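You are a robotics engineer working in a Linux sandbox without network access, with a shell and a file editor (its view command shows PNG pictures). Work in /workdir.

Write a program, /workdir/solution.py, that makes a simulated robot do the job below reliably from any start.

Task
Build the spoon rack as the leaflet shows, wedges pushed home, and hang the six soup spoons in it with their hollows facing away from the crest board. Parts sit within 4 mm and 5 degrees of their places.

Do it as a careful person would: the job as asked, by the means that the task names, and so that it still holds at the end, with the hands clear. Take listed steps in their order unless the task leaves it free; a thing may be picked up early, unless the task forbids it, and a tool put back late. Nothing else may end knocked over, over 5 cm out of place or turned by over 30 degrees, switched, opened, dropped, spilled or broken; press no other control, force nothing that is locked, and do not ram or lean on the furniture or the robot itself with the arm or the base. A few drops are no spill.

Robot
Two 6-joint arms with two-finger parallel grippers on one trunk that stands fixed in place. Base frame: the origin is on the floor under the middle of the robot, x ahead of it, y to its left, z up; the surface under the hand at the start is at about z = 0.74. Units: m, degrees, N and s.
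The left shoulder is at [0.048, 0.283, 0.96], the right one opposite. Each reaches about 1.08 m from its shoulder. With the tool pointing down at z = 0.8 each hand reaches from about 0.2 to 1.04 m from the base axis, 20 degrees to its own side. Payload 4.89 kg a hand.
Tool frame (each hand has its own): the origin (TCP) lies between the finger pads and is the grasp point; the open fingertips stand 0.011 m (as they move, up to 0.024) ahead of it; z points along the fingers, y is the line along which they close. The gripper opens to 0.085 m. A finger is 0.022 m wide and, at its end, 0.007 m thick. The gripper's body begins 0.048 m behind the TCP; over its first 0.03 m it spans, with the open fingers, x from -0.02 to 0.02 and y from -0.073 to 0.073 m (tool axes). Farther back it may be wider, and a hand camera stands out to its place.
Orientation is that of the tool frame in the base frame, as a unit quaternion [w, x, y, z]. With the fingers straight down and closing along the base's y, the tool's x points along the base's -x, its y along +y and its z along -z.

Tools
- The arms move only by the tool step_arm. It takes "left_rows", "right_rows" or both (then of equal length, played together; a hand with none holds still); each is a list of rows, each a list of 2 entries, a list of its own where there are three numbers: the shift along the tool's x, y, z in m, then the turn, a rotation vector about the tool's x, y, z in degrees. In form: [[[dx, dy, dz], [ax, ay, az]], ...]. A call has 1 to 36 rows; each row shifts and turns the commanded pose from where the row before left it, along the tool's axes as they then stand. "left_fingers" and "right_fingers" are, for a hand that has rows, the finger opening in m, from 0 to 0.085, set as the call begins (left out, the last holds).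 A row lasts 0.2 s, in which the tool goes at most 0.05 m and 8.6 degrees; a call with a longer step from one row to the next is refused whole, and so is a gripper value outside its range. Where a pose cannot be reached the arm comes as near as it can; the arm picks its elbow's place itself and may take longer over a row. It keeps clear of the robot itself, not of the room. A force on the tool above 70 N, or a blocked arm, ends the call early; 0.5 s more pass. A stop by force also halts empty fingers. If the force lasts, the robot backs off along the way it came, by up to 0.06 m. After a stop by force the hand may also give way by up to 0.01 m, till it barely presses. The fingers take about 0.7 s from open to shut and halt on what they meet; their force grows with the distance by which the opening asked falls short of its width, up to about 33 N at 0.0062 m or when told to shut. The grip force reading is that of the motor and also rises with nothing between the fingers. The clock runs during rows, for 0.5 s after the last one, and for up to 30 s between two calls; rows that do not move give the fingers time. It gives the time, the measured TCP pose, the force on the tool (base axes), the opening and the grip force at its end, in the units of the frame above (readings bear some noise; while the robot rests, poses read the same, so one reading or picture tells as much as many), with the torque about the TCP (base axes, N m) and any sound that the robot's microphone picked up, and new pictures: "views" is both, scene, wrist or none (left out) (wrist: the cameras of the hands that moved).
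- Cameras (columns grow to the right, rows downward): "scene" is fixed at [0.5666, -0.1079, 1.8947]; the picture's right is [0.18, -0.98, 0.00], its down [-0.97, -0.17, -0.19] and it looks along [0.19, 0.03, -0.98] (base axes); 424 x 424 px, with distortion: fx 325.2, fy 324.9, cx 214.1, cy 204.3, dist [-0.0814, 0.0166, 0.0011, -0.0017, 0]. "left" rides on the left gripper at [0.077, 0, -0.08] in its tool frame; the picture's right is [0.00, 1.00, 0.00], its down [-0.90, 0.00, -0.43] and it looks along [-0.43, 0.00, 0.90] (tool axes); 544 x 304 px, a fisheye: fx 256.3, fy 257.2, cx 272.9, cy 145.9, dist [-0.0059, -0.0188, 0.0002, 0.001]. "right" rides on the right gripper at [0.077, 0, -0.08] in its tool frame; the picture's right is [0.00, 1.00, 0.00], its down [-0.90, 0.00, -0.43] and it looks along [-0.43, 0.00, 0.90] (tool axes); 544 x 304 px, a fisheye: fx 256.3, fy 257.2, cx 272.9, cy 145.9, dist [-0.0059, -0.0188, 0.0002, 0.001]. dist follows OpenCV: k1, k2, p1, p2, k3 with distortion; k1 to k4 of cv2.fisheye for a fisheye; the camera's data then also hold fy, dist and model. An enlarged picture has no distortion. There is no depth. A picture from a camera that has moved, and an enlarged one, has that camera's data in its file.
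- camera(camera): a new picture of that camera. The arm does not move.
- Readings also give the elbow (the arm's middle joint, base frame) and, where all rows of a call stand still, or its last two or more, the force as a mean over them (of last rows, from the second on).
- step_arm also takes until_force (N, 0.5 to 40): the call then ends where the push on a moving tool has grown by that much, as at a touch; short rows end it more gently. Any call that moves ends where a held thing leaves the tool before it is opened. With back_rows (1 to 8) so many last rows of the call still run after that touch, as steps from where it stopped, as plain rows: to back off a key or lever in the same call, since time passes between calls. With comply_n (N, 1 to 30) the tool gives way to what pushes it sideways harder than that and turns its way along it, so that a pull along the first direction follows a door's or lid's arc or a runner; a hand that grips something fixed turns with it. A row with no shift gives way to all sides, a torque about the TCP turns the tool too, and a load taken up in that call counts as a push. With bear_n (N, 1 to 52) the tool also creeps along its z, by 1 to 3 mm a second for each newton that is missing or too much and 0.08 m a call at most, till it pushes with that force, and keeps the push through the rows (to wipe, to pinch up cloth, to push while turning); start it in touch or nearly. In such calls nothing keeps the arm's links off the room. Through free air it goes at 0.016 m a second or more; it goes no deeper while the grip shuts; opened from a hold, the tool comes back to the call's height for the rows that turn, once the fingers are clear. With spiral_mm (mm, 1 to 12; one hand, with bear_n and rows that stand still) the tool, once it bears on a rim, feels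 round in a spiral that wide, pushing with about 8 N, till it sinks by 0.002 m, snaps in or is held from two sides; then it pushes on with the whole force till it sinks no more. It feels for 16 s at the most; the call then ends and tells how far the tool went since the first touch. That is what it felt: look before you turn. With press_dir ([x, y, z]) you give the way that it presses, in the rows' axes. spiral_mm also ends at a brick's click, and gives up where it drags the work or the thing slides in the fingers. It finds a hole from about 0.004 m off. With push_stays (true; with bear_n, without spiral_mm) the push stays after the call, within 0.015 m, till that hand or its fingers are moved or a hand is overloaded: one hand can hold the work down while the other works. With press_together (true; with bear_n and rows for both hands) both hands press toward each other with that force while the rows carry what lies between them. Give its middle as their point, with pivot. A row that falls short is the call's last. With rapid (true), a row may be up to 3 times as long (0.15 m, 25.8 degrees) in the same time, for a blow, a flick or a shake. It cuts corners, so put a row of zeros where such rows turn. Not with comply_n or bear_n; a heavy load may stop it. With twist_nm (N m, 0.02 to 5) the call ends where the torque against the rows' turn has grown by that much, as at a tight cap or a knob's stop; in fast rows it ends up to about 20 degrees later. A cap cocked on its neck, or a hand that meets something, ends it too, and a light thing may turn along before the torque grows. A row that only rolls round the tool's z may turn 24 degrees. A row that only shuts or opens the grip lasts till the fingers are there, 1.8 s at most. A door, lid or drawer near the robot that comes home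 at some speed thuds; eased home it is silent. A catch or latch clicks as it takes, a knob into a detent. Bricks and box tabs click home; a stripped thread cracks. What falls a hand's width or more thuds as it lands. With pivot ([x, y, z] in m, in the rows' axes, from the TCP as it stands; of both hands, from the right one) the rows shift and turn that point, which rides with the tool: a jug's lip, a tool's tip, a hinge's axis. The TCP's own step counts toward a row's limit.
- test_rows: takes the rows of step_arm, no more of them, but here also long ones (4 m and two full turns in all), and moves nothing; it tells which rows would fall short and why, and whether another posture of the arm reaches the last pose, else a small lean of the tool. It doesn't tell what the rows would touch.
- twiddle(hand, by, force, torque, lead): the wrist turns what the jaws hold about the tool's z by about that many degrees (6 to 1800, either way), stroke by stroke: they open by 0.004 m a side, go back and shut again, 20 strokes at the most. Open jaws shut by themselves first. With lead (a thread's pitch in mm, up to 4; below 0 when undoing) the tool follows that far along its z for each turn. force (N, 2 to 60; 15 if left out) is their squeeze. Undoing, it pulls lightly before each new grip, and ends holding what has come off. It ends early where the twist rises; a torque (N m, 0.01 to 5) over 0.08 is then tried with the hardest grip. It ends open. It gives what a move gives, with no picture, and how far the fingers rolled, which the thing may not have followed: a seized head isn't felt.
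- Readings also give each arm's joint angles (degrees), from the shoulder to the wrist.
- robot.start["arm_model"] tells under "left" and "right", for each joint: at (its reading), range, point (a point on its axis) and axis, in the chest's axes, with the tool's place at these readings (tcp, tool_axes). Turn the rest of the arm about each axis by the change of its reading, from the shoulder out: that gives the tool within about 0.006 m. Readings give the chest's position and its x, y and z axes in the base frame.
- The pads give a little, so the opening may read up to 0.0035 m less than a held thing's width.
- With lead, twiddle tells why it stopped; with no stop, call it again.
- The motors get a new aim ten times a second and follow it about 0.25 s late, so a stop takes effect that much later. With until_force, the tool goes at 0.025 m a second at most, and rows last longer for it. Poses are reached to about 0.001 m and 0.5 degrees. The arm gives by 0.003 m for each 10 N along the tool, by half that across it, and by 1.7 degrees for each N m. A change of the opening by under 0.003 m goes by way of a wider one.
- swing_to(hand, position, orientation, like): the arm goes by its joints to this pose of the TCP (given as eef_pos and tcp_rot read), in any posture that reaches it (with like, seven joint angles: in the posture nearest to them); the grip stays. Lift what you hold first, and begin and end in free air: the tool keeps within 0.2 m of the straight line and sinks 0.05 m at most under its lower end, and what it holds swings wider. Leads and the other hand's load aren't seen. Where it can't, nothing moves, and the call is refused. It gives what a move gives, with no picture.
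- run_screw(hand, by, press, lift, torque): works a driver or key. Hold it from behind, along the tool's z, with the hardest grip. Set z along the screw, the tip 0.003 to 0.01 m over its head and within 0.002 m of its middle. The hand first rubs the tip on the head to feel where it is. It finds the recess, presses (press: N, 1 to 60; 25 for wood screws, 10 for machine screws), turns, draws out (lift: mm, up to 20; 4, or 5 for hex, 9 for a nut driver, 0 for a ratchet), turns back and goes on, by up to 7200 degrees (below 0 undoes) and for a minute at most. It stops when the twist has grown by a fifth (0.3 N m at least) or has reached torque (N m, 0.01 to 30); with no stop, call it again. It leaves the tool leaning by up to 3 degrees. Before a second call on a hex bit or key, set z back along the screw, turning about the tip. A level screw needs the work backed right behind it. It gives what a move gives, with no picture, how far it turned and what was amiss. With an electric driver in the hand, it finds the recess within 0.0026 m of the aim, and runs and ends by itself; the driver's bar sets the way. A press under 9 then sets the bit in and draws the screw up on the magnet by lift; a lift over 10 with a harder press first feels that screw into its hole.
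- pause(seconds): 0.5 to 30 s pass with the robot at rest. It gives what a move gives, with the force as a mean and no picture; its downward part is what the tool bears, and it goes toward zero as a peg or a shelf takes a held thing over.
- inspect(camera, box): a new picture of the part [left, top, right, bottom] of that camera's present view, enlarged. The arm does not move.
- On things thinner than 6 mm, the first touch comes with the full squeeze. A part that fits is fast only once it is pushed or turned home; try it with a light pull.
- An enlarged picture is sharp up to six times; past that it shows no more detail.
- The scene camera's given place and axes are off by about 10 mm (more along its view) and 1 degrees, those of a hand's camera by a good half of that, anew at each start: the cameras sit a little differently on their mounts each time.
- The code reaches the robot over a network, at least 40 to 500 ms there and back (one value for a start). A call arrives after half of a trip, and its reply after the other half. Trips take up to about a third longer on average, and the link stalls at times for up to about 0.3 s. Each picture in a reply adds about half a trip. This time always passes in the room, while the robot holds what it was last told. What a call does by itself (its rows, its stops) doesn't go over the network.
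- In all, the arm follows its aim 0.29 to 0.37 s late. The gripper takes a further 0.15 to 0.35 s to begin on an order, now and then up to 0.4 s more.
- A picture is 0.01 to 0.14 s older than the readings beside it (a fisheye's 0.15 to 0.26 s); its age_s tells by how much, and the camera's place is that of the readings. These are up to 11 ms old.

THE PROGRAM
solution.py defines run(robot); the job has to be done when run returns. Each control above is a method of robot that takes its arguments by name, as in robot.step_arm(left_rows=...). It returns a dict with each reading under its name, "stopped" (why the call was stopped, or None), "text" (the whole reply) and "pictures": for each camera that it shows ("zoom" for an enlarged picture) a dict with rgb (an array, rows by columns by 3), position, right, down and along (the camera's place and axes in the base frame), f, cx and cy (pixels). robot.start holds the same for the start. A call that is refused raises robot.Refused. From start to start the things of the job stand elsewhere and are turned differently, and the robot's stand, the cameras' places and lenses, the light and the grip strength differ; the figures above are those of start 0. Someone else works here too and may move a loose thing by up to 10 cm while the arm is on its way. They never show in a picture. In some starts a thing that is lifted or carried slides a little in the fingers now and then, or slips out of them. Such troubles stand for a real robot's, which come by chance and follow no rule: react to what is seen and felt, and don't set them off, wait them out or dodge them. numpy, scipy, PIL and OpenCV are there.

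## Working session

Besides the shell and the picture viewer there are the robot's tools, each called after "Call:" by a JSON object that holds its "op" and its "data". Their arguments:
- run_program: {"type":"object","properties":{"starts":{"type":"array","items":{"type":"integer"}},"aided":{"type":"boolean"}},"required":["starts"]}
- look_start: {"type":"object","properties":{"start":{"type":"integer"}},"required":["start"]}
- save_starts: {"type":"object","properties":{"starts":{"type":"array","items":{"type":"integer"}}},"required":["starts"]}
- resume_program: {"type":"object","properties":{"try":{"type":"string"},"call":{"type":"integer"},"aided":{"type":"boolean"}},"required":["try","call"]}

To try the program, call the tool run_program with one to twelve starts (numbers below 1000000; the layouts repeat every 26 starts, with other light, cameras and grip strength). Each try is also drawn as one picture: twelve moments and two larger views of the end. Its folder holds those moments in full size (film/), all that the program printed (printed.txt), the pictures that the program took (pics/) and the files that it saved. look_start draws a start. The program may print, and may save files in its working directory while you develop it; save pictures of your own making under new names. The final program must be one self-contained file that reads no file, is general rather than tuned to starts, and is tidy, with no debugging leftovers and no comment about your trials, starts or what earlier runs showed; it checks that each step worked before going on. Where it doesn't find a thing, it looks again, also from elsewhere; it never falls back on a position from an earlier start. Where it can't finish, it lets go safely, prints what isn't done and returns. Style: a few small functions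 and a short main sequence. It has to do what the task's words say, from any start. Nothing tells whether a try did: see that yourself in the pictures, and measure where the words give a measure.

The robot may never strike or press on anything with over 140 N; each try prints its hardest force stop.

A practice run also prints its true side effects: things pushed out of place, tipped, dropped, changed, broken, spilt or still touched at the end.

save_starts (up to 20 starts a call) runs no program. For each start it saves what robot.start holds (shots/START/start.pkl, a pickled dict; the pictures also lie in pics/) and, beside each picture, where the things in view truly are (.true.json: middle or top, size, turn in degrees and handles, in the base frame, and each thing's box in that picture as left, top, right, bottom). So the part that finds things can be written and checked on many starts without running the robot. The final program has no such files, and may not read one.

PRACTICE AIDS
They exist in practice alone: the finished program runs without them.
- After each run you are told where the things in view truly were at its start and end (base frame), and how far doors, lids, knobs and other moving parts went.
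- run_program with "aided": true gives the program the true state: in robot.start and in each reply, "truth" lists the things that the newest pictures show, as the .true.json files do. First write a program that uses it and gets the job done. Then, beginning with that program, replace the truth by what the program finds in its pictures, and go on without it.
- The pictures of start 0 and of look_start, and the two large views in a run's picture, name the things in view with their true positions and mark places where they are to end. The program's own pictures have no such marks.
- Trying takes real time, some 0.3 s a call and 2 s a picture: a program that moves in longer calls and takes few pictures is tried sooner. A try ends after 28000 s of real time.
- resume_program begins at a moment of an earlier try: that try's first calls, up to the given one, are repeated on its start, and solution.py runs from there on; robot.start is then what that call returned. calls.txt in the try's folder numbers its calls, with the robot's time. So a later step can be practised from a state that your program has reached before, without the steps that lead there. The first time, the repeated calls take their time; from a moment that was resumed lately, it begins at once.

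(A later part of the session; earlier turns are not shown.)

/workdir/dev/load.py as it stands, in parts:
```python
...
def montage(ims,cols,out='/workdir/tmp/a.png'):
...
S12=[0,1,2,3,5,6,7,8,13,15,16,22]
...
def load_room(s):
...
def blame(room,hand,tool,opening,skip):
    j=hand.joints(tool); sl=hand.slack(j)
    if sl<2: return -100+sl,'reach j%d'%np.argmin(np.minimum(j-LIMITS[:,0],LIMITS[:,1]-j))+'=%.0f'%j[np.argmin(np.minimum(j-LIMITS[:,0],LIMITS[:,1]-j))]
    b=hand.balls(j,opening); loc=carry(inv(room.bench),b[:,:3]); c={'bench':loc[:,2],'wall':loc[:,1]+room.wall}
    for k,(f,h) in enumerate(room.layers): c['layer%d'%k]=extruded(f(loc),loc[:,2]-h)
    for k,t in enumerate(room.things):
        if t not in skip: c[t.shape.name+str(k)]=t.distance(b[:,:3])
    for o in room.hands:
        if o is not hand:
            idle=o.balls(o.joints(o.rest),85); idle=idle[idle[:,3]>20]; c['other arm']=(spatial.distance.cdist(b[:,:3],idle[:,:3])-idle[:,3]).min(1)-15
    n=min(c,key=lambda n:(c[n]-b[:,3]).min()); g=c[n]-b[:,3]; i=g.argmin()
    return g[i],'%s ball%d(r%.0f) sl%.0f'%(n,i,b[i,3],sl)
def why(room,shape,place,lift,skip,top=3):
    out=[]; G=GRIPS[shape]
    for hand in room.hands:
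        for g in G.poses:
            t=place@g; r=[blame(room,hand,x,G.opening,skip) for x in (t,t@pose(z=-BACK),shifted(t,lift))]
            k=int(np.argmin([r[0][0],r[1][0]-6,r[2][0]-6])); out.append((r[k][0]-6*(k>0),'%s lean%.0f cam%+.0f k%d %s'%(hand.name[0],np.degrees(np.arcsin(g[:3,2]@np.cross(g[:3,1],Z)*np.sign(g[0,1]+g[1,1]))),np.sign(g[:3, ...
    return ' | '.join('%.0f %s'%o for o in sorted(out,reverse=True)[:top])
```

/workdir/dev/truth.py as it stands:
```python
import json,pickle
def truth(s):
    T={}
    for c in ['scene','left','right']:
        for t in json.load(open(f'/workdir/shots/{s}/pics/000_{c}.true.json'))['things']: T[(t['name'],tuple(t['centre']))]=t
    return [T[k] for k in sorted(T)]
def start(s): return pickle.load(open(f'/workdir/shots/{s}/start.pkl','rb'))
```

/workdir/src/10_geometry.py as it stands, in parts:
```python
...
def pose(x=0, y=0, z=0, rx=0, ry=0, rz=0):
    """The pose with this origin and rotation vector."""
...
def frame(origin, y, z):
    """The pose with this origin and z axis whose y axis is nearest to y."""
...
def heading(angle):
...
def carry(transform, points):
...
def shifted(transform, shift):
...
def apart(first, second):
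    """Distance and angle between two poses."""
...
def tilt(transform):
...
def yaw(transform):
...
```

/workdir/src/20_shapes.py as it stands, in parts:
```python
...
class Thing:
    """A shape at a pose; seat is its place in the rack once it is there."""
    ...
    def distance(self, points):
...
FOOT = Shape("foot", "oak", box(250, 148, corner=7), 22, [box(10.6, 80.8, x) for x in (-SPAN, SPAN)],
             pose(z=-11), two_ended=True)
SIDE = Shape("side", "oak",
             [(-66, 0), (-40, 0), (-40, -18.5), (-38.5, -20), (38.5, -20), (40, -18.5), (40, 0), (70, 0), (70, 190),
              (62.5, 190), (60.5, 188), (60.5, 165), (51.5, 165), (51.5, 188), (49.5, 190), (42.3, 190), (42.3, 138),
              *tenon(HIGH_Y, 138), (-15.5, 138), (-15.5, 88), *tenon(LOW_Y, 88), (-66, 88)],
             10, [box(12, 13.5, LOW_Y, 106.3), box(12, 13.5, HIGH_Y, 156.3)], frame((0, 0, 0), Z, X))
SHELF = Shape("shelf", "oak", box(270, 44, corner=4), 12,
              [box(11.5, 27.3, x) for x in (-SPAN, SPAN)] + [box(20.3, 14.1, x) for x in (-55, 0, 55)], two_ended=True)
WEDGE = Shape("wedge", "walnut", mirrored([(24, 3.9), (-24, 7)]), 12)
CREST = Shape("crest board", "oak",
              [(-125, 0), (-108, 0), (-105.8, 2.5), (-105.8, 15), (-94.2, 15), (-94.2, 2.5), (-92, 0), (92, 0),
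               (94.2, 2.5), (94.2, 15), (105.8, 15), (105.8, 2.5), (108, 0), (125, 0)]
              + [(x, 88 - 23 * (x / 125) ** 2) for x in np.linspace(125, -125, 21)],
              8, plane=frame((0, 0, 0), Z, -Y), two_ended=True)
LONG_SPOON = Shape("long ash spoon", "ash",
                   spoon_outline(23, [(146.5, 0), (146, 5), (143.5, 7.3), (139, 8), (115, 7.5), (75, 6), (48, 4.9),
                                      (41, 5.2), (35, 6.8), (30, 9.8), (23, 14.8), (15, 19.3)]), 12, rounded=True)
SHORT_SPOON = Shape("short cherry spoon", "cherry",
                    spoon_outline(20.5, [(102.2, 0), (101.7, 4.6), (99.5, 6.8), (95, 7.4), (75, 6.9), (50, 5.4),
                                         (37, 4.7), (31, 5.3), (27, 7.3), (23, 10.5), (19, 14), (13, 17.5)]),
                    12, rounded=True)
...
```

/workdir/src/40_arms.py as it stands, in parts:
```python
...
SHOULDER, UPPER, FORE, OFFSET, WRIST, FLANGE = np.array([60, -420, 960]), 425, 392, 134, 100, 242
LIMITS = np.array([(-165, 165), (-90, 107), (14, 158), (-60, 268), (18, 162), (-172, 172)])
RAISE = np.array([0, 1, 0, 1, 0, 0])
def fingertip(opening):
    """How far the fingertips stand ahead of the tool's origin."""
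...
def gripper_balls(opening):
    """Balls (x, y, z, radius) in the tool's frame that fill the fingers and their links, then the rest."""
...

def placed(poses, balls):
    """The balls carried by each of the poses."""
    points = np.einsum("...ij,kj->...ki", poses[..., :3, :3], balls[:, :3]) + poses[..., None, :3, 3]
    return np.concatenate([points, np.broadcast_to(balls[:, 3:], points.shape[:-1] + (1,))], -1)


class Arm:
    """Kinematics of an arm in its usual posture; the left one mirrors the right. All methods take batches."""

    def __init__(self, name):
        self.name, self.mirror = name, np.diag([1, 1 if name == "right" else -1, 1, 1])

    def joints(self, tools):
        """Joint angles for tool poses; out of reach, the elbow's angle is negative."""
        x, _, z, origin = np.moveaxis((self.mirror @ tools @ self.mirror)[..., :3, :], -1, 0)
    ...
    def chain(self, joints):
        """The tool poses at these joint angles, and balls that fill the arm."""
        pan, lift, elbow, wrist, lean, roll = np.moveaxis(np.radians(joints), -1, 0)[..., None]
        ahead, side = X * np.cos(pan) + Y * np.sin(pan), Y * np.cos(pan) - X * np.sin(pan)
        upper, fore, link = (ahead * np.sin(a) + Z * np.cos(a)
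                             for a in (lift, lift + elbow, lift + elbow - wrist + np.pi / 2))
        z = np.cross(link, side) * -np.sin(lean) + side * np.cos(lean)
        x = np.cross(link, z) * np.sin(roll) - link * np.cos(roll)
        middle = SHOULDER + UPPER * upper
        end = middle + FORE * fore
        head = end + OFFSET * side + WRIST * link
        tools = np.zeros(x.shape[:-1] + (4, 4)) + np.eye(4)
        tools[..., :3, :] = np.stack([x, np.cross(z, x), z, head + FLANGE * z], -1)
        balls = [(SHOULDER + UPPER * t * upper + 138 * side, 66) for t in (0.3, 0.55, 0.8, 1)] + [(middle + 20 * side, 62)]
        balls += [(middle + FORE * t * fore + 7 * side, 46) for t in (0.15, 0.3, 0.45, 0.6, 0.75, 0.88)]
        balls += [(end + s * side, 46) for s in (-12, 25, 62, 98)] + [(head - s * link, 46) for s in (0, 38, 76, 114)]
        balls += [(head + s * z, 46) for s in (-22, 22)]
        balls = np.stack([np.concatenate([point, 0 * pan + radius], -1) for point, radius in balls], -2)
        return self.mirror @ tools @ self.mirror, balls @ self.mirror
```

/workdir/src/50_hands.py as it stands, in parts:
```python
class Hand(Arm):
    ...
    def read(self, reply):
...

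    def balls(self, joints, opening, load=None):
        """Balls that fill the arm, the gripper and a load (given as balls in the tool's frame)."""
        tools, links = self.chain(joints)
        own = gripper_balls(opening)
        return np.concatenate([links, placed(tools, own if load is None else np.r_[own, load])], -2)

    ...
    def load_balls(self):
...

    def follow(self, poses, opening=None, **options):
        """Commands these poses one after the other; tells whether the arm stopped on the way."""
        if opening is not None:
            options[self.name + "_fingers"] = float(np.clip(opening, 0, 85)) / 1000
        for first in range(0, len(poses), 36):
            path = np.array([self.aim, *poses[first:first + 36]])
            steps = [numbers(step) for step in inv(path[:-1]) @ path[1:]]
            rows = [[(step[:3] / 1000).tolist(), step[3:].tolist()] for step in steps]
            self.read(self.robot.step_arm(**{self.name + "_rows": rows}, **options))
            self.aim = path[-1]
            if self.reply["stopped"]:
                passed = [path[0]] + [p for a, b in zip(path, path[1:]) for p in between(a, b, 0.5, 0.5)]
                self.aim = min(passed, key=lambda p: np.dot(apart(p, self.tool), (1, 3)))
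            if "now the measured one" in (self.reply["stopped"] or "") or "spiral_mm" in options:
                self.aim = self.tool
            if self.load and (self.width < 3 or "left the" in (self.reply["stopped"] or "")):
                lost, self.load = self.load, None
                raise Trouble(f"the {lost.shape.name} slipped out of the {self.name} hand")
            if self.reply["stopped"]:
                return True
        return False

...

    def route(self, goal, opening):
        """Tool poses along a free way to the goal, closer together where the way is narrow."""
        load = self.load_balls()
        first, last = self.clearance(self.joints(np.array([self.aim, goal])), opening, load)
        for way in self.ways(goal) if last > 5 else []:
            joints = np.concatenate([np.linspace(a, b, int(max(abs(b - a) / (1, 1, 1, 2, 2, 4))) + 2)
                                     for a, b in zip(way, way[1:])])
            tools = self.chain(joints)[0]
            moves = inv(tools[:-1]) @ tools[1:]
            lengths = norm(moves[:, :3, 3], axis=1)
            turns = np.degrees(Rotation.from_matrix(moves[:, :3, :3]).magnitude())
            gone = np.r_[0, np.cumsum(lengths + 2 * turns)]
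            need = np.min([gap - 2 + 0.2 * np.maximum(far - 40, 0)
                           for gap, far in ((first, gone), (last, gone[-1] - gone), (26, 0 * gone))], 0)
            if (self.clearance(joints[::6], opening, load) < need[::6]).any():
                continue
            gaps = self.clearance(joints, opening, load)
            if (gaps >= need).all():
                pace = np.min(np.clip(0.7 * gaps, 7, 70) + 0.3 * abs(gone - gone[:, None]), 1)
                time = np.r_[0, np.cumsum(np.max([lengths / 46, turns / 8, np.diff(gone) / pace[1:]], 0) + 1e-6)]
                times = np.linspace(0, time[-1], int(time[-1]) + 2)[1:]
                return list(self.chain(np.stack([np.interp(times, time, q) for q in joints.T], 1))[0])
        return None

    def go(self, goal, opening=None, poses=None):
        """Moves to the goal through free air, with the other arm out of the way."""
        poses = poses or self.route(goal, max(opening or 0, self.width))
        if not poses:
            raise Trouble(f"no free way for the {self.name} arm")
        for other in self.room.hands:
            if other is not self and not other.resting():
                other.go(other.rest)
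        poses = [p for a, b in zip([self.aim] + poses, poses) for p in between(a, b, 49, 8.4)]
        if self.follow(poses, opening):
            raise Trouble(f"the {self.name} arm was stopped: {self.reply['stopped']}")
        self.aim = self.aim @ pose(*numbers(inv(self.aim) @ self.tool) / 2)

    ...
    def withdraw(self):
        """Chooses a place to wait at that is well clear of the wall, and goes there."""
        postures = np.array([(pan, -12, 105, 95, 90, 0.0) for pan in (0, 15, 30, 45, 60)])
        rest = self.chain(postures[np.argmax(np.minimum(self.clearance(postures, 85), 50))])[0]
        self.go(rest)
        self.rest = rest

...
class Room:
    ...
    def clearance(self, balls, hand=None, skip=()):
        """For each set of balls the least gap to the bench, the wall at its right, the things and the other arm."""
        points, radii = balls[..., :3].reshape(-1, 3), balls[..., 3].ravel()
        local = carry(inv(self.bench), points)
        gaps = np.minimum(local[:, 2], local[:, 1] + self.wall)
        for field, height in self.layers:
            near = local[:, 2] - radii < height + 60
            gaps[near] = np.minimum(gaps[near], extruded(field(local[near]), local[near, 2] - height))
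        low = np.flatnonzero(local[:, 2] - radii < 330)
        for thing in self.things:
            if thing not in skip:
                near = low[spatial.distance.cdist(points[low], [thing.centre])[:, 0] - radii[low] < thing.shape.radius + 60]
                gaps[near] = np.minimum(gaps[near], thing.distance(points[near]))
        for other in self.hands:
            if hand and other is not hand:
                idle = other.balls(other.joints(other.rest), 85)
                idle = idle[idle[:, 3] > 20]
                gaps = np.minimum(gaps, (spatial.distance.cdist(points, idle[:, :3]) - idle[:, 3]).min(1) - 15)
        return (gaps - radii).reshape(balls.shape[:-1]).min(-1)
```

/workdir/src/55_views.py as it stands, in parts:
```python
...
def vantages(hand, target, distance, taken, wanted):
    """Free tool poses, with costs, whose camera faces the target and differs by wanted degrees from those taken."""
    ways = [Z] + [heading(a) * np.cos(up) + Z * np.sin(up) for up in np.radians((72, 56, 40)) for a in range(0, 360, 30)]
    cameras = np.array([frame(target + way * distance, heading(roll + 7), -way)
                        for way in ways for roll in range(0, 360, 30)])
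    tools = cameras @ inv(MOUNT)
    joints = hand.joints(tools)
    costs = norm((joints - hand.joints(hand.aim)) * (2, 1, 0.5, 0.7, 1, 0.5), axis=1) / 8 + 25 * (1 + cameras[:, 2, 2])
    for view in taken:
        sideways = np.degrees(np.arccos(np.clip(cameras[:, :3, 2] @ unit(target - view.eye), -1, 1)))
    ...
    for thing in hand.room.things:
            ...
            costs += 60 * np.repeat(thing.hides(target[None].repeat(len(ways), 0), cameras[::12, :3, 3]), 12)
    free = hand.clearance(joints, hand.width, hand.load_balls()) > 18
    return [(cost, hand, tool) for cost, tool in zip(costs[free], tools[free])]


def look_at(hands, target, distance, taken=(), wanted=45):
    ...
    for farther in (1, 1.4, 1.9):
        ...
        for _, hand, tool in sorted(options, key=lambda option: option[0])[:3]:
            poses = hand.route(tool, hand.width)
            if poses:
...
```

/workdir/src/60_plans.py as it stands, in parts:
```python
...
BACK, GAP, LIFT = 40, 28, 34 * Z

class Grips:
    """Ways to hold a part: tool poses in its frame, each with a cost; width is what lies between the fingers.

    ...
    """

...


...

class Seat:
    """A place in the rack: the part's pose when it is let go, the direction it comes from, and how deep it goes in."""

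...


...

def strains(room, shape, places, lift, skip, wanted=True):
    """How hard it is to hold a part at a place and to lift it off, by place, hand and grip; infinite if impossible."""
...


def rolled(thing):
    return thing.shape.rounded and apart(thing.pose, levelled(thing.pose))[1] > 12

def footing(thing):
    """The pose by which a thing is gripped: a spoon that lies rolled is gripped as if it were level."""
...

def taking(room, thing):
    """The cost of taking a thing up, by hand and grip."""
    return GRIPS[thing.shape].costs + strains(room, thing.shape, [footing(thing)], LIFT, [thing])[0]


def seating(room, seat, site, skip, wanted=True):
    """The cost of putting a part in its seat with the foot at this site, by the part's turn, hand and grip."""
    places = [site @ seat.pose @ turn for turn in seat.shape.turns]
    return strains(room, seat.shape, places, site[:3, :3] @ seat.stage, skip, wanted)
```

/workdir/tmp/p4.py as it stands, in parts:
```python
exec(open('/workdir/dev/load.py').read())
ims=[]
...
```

View /workdir/tmp/a.png

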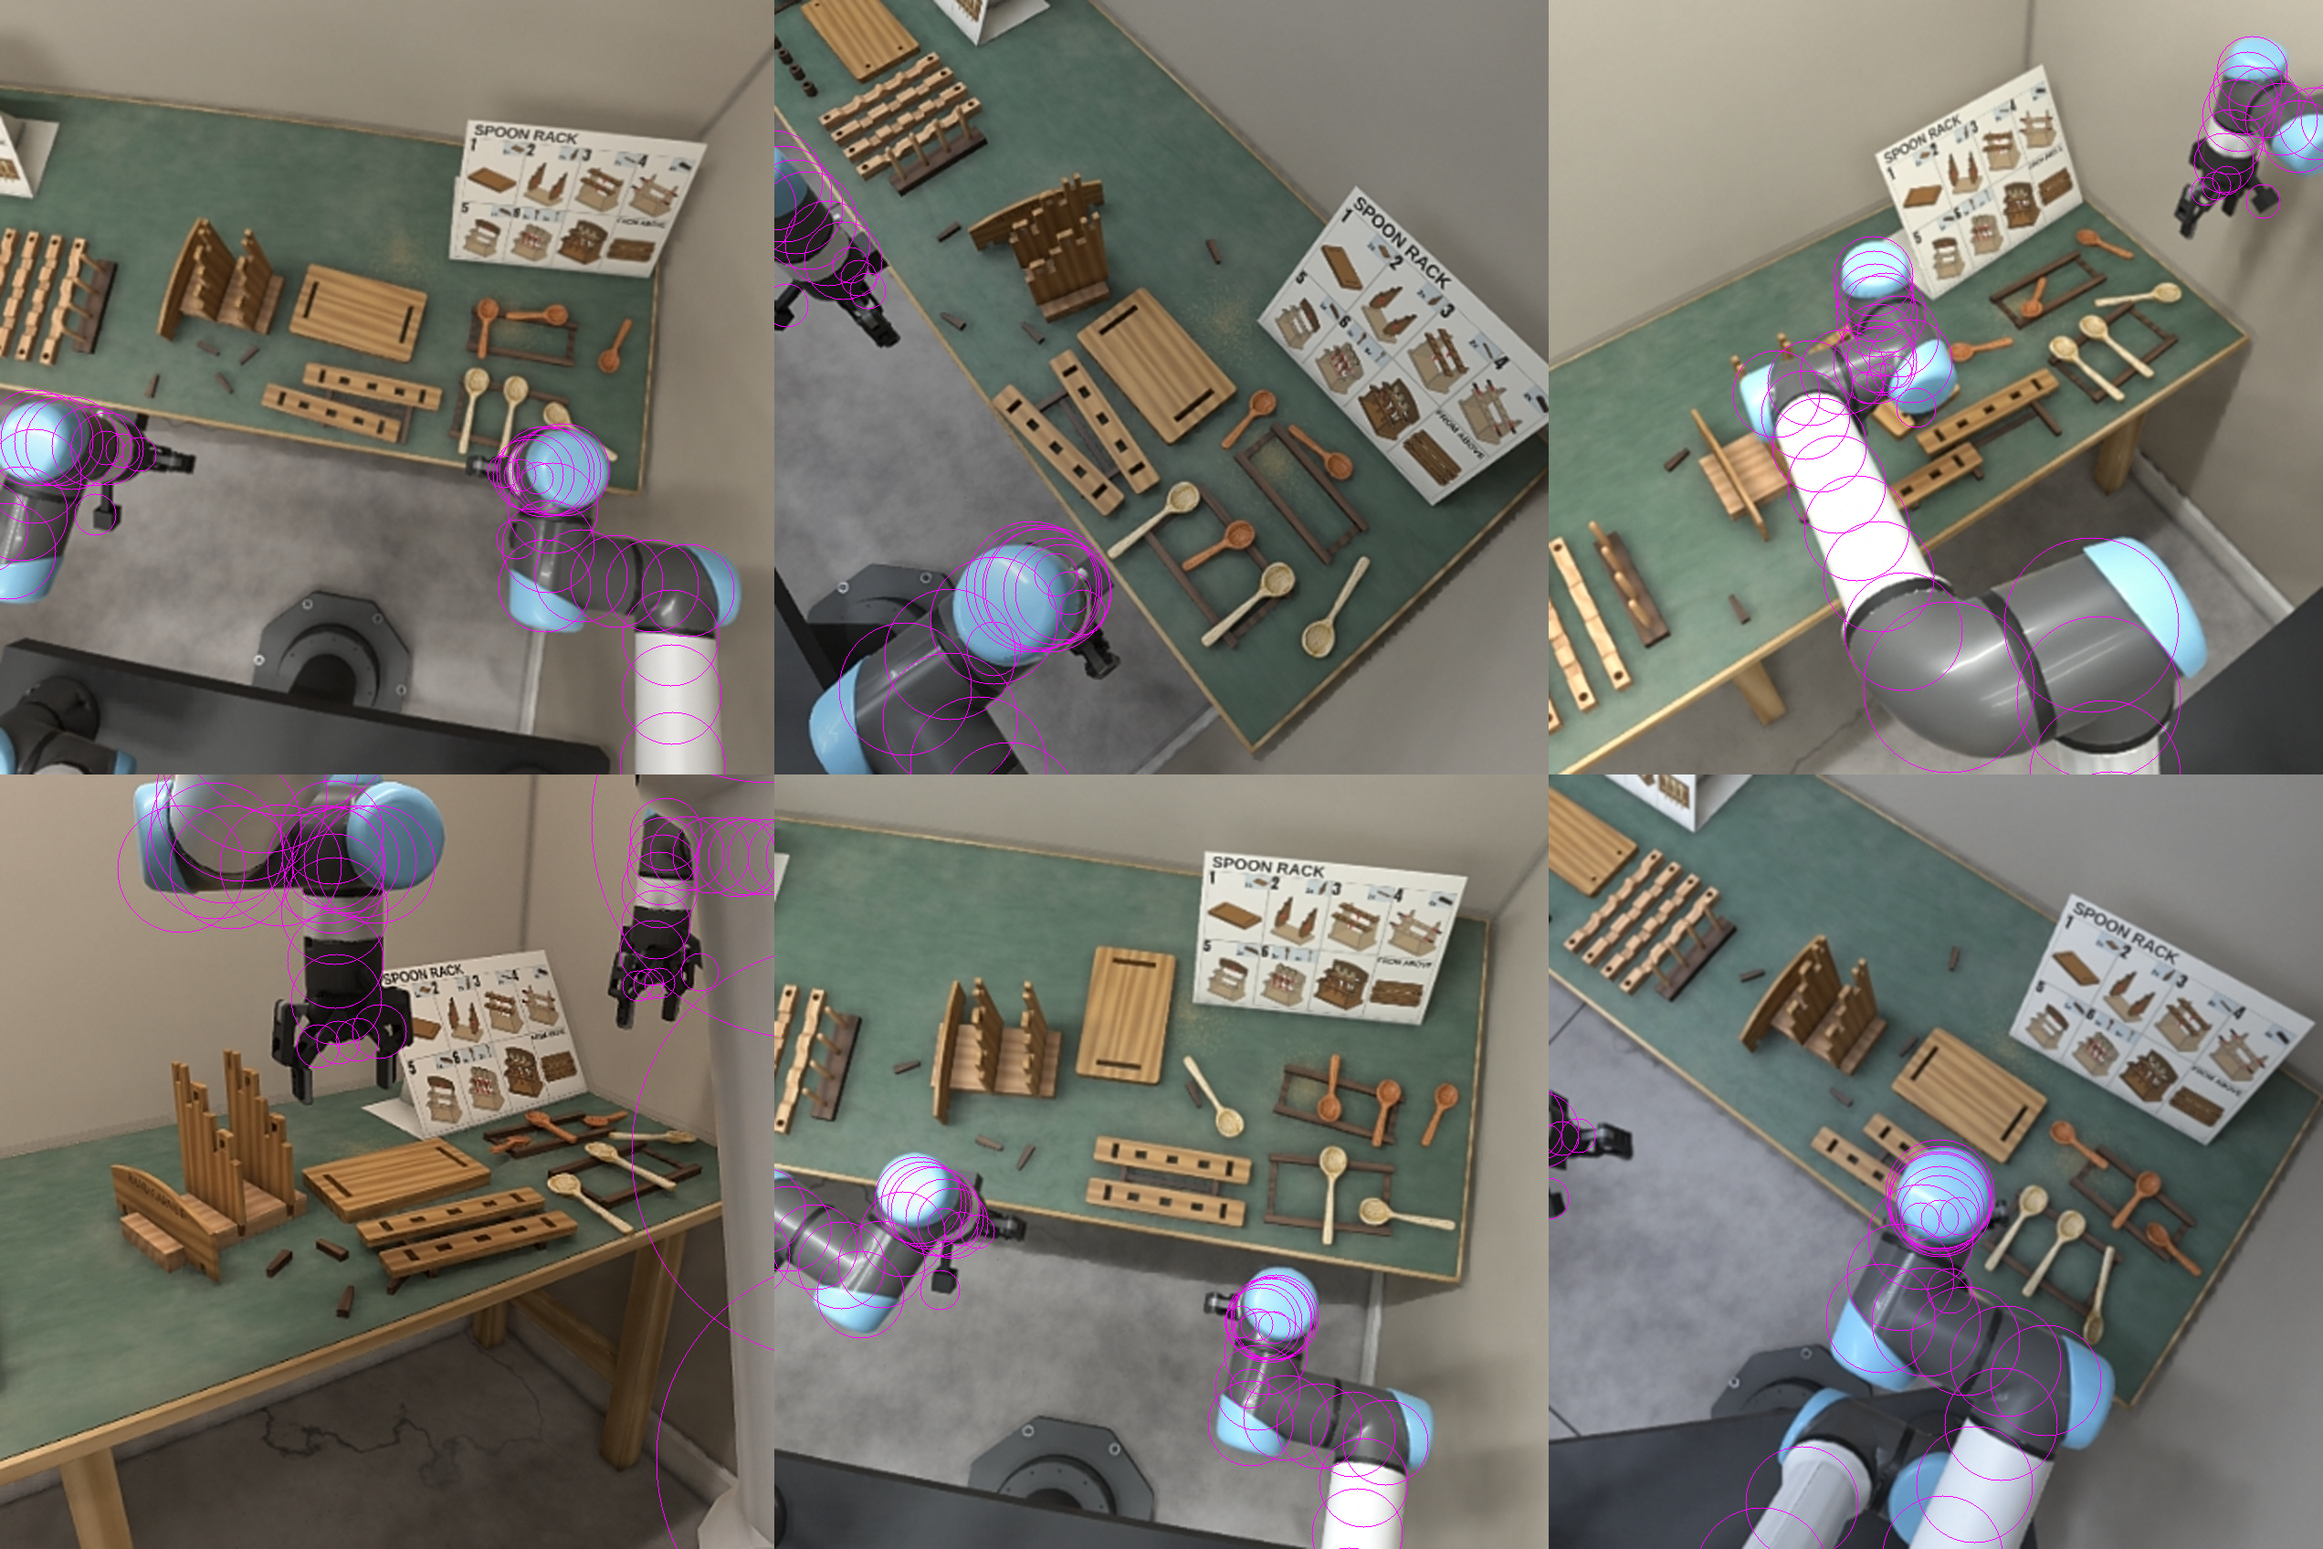

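```bash
cd /workdir; export OMP_NUM_THREADS=1 OPENBLAS_NUM_THREADS=1
python - <<'E'
p='src/40_arms.py'; s=open(p).read()
s=s.replace("for s in (-12, 25, 62, 98)]","for s in (-15, 22, 60, 98)]").replace("for s in (0, 38, 76, 114)]","for s in (0, 40, 80, 120)]").replace("for s in (-22, 22)]","for s in (-26, 22)]")
old=s[s.index("def placed("):s.index("class Arm")]
s=s.replace(old,'''def placed(poses, balls):
    """The balls carried by each of the poses."""
    points = balls[..., :3] @ np.swapaxes(poses[..., :3, :3], -1, -2) + poses[..., None, :3, 3]
    return np.concatenate([points, np.broadcast_to(balls[..., 3:], points.shape[:-1] + (1,))], -1)


''')
s=s.replace("LIMITS = np.array([(-165, 165), (-90, 107), (14, 158),","LIMITS = np.array([(-165, 165), (-90, 107), (8, 158),")
open(p,'w').write(s)
p='src/50_hands.py'; s=open(p).read()
old=s[s.index("    def balls(self"):s.index("    def follow(")]
s=s.replace(old,'''    def bulk(self, opening=0):
        """Balls in the tool's frame that fill the gripper, opened at least this far, and its load."""
        own = gripper_balls(max(opening, self.width))
        return np.r_[own, placed(self.hold, self.load.shape.balls)] if self.load else own

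    def balls(self, joints, bulk):
        tools, links = self.chain(joints)
        return np.concatenate([links, placed(tools, bulk)], -2)

    def clearance(self, joints, bulk, skip=()):
        """The least gap to the room for each posture; -100 where the arm cannot take the posture."""
        able = self.slack(joints) > 0
        gaps, bulk = np.full(able.shape, -100.0), np.broadcast_to(bulk, able.shape + bulk.shape[-2:])
        gaps[able] = self.room.clearance(self.balls(joints[able], bulk[able]), self, [self.load, *skip])
        return gaps

''')
s=s.replace('''    def route(self, goal, opening):''','''    def route(self, goal, opening=0):''')
s=s.replace('''        load = self.load_balls()
        first, last = self.clearance(self.joints(np.array([self.aim, goal])), opening, load)''','''        bulk = self.bulk(opening)
        first, last = self.clearance(self.joints(np.array([self.aim, goal])), bulk)''')
s=s.replace("self.clearance(joints[::6], opening, load)","self.clearance(joints[::6], bulk)").replace("self.clearance(joints, opening, load)","self.clearance(joints, bulk)")
s=s.replace("self.route(goal, max(opening or 0, self.width))","self.route(goal, opening or 0)")
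s=s.replace("self.clearance(postures, 85)","self.clearance(postures, self.bulk())")
s=s.replace("idle = other.balls(other.joints(other.rest), 85)","idle = other.balls(other.joints(other.rest), gripper_balls(85))")
open(p,'w').write(s)
p='src/55_views.py'; s=open(p).read()
s=s.replace("hand.clearance(joints, hand.width, hand.load_balls())","hand.clearance(joints, hand.bulk())").replace("hand.route(tool, hand.width)","hand.route(tool)")
open(p,'w').write(s)
p='dev/load.py'; s=open(p).read()
s=s.replace("b=hand.balls(j,opening)","b=hand.balls(j,gripper_balls(opening))").replace("o.balls(o.joints(o.rest),85)","o.balls(o.joints(o.rest),gripper_balls(85))")
s=s[:s.index("def why(")]+'''def why(room,shape,place,lift,skip,top=3):
    out=[]; G=GRIPS[shape]
    for hand in room.hands:
        for g in G.each:
            t=place@g.pose; r=[blame(room,hand,x,g.opening,skip) for x in (t,t@pose(z=-BACK),shifted(t,lift))]
            k=int(np.argmin([r[0][0],r[1][0]-6,r[2][0]-6])); out.append((r[k][0]-6*(k>0),'%s %s k%d %s'%(hand.name[0],gname(g),k,r[k][1])))
    return ' | '.join('%.0f %s'%o for o in sorted(out,reverse=True)[:top])
def gname(g): return 'w%.0f at%s lean%.0f tw%.0f'%(g.width,(g.hold[:3,3]+g.hold[:3,2]*fingertip(g.width)).round().astype(int),tilt(g.hold@pose(rx=180)),apart(g.pose,g.hold)[1])
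'''
open(p,'w').write(s)
p='src/60_plans.py'; s=open(p).read()
old=s[s.index("class Grips:"):s.index("class Seat:")]
s=s.replace(old,'''class Grip:
    """A way to hold a part: the fingers come from above and close along the part's axis "across" at a spot.

    With lying, the spot lies under the part and the fingertips stay just above it. Twisted fingers turn the part as
    they shut, so that the tool's pose in the part's frame goes from pose to hold. A rough grip only moves a part aside.
    """

    def __init__(self, spot, across, width, spare, lean, sign, twist, lying, rough, cost):
        along, (cosine, sine, _) = np.cross(across, Z), heading(lean)
        z = along * sine - Z * cosine
        tip = along * 13 * sine * abs(sine) + Z * (1.5 + 11 * abs(sine)) if lying else 13 * z
        self.hold = frame(spot + tip - z * fingertip(width), sign * across, z)
        self.pose = pose(*spot, rz=twist) @ pose(*-np.array(spot)) @ self.hold
        self.width, self.rough = width, rough
        self.opening = min(width / heading(twist)[0] + 24 * abs(np.tan(np.radians(twist))) + spare, 85)
        self.cost = cost + (lean / 57) ** 2 + (twist / 25) ** 2 + rough


def grips(spots, across, width, spare, leans, twists=(0,), lying=True, rough=False, far=np.inf):
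    """All grips at these spots; a spot costs more the farther it is from the first, 1 at the distance far."""
    return [Grip(spot, across, width, spare, lean, sign, twist, lying, rough, (norm(np.subtract(spot, spots[0])) / far) ** 2)
            for spot, lean, sign, twist in itertools.product(spots, leans, (1, -1), twists)]


def rough_grips(*widths):
    """Rough grips across a part that lies along x, given as pairs of x and the width there."""
    return [grip for x, width in widths
            for grip in grips([(x, 0, -6)], Y, width, 12, range(-60, 61, 12), (0, -25, 25, -50, 50), rough=True)]


class Grips:
    """Those of some grips that clear the part itself, with their numbers as arrays."""

    def __init__(self, shape, candidates):
        self.each = []
        for grip in candidates:
            balls = placed(grip.pose, gripper_balls(grip.opening))
            if (Thing(shape, pose()).distance(balls[:, :3]) - balls[:, 3]).min() > (0.5 if shape is FOOT else 3):
                self.each.append(grip)
        self.poses, self.holds, self.costs, self.rough = (np.array([getattr(grip, name) for grip in self.each])
                                                          for name in ("pose", "hold", "cost", "rough"))
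        self.bulks = np.array([gripper_balls(grip.opening) for grip in self.each])


LEANS = range(-70, 71, 10)
GRIPS = {shape: Grips(shape, candidates) for shape, candidates in (
    (FOOT, grips([(x, 0, -7) for x in (-115.15, 115.15)], X, 19.7, 4.8, (-16, -8, 0, 8, 16))),
    (SIDE, grips([(0, 14.5, 132), (0, -2, 124), (0, -34, 76)], X, 10, 24, LEANS, lying=False, far=90)),
    (SHELF, grips([(x, 0, -6) for x in (0, -22, 22, -45, 45, -70, 70)], Y, 44, 14, LEANS, far=60)),
    (CREST, grips([(x, 0, 70 - abs(x) / 8) for x in (0, -20, 20, -40, 40, -60, 60, -80, 80)], Y, 8, 24, LEANS,
                  lying=False, far=60)),
    (WEDGE, grips([(-20, 0, -6)], Y, 13, 16, range(0, 51, 10)) + rough_grips((-12, 13), (12, 10))
     + grips([(0, 0, -6)], X, 48, 14, range(-60, 61, 12), (0, -20, 20), rough=True)),
    (LONG_SPOON, grips([(46, 0, -6)], Y, 25, 16, range(-10, 41, 10)) + rough_grips((0, 46), (50, 24), (90, 15), (130, 16))),
    (SHORT_SPOON, grips([(38, 0, -6)], Y, 23, 16, range(-10, 41, 10)) + rough_grips((0, 41), (45, 21), (85, 15))))}


''')
old=s[s.index("def strains("):s.index("def rolled(")]
s=s.replace(old,'''def strains(room, shape, tools, lift, skip, wanted=True):
    """How hard it is to come to these tool poses (by place and grip) and to lift a part off there.

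    The costs are given by place, hand and grip, and are infinite for what is impossible or not wanted.
    """
    costs = np.full((len(tools), 2, tools.shape[1]), np.inf)
    for index, hand in enumerate(room.hands):
        place, grip = np.nonzero(np.broadcast_to(wanted, costs.shape)[:, index])
        tool = tools[place, grip]
        joints = hand.joints(np.stack([tool, shifted(tool, 4 * Z), tool @ pose(z=-BACK), shifted(tool, lift)], 1))
        slack = hand.slack(joints).min(-1)
        place, grip, joints, slack = (array[slack > 0] for array in (place, grip, joints, slack))
        gaps = hand.clearance(joints, GRIPS[shape].bulks[grip, None], skip)
        cost = (np.maximum(20 - slack, 0) / 10) ** 2 + np.maximum((0, 5, 15, 15) - gaps, 0) @ (0, 0.5, 0.1, 0.1)
        costs[place, index, grip] = np.where((gaps > (0.2, 0.2, 6, 6)).all(1), cost, np.inf)
    return costs


''')
s=s[:s.index("def taking(")]+'''def taking(room, thing):
    """The cost of taking a thing up, by hand and grip."""
    known = GRIPS[thing.shape]
    return known.costs + strains(room, thing.shape, (footing(thing) @ known.poses)[None], LIFT, [thing])[0]


def seating(room, seat, site, skip, wanted=True):
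    """The cost of putting a part in its seat with the foot at this site, by the part's turn, hand and grip."""
    known = GRIPS[seat.shape]
    tools = np.array([site @ seat.pose @ turn @ known.holds for turn in seat.shape.turns])
    return strains(room, seat.shape, tools, site[:3, :3] @ seat.stage, skip, wanted & ~known.rough)
'''
open(p,'w').write(s)
E
cat > tmp/p2.py <<'E'
exec(open('/workdir/dev/load.py').read())
print({k.name:len(g.poses) for k,g in GRIPS.items()})
for s in map(int,sys.argv[1:]):
    room=load_room(s)
    for t in room.things:
        if t.shape in GRIPS:
            c=taking(room,t); h,g=np.unravel_index(c.argmin(),c.shape)
            if c.min()>2: print(s,t.shape.name,t.pose[:3,3].round(),'yaw%.0f tilt%.0f'%(yaw(t.pose),tilt(t.pose)),'%.1f n%d %s %s'%(c.min(),np.isfinite(c).sum(),'lr'[h],gname(GRIPS[t.shape].each[g])) if np.isfinite(c.min()) else 'NONE '+why(room,t.shape,footing(t),LIFT,[t],2))
E
python tmp/p2.py 0 1 2 3 5 6 7 8 13 15 16 22
```

```text
{'foot': 16, 'side': 46, 'shelf': 158, 'crest board': 198, 'wedge': 286, 'long ash spoon': 416, 'short cherry spoon': 312}
0 short cherry spoon [ 960. -369.  764.] yaw100 tilt6 2.0 n63 r w41 at[-1  0 -2] lean12 tw25
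0 short cherry spoon [ 884. -487.  752.] yaw-21 tilt6 2.4 n22 r w41 at[4 0 2] lean36 tw25
2 short cherry spoon [ 957. -622.  750.] yaw162 tilt9 2.4 n24 r w15 at[81  0  2] lean36 tw25
3 long ash spoon [ 758. -521.  753.] yaw15 tilt4 5.3 n22 r w16 at[128   0   0] lean24 tw50
3 short cherry spoon [ 967. -350.  748.] yaw100 tilt9 2.2 n50 r w41 at[-2  0  0] lean24 tw25
3 wedge [1066.   82.  746.] yaw-111 tilt0 NONE -50 l w48 at[0 7 4] lean48 tw20 k2 side2 ball14(r46) sl9 | -50 l w48 at[0 7 4] lean48 tw20 k2 side2 ball14(r46) sl9
5 short cherry spoon [ 968. -366.  754.] yaw-92 tilt6 2.2 n40 r w41 at[2 0 0] lean24 tw25
6 short cherry spoon [1003. -459.  763.] yaw176 tilt1 2.2 n45 r w21 at[43  0  0] lean24 tw25
7 short cherry spoon [ 760. -501.  753.] yaw-27 tilt7 2.4 n16 r w41 at[4 0 2] lean36 tw25
7 wedge [1065.   82.  746.] yaw-126 tilt0 NONE -49 l w10 at[5 0 4] lean48 tw50 k2 side3 ball12(r46) sl9 | -49 l w10 at[5 0 4] lean48 tw50 k2 side3 ball12(r46) sl5
8 short cherry spoon [ 868. -484.  751.] yaw-151 tilt5 2.4 n14 r w21 at[49  0  2] lean36 tw25
13 wedge [ 974. -184.  746.] yaw-82 tilt0 2.9 n10 r w10 at[16  0  2] lean36 tw25
15 short cherry spoon [ 951. -492.  753.] yaw-158 tilt8 5.7 n6 r w15 at[92  0  4] lean48 tw50
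```

```bash
cd /workdir; export OMP_NUM_THREADS=1 OPENBLAS_NUM_THREADS=1
cat >> dev/load.py <<'E'
def topview(room,extra=()):
    im=np.dstack([(room.layers[1][0].values<0)*120]*3).astype(np.uint8)
    for t,col in [(t,(255,100,0)) for t in room.things]+list(extra):
        for p in (carry(inv(room.bench)@t.pose,t.shape.points)[:,:2]-CORNER)/CELL: cv2.circle(im,tuple(p.astype(int)),0,col,-1)
    im=cv2.copyMakeBorder(im,0,max(0,600-im.shape[0]),0,0,0)[:600]
    return np.ascontiguousarray(im.transpose(1,0,2)[::-1,::-1])
E
cat > tmp/p5.py <<'E'
exec(open('/workdir/dev/load.py').read())
ims=[]
for s in S12:
    im=topview(load_room(s)); cv2.putText(im,str(s),(5,25),0,.8,(0,255,0),2); ims.append(im)
montage(ims,3)
E
python tmp/p5.py
```

```text
(no output)
```

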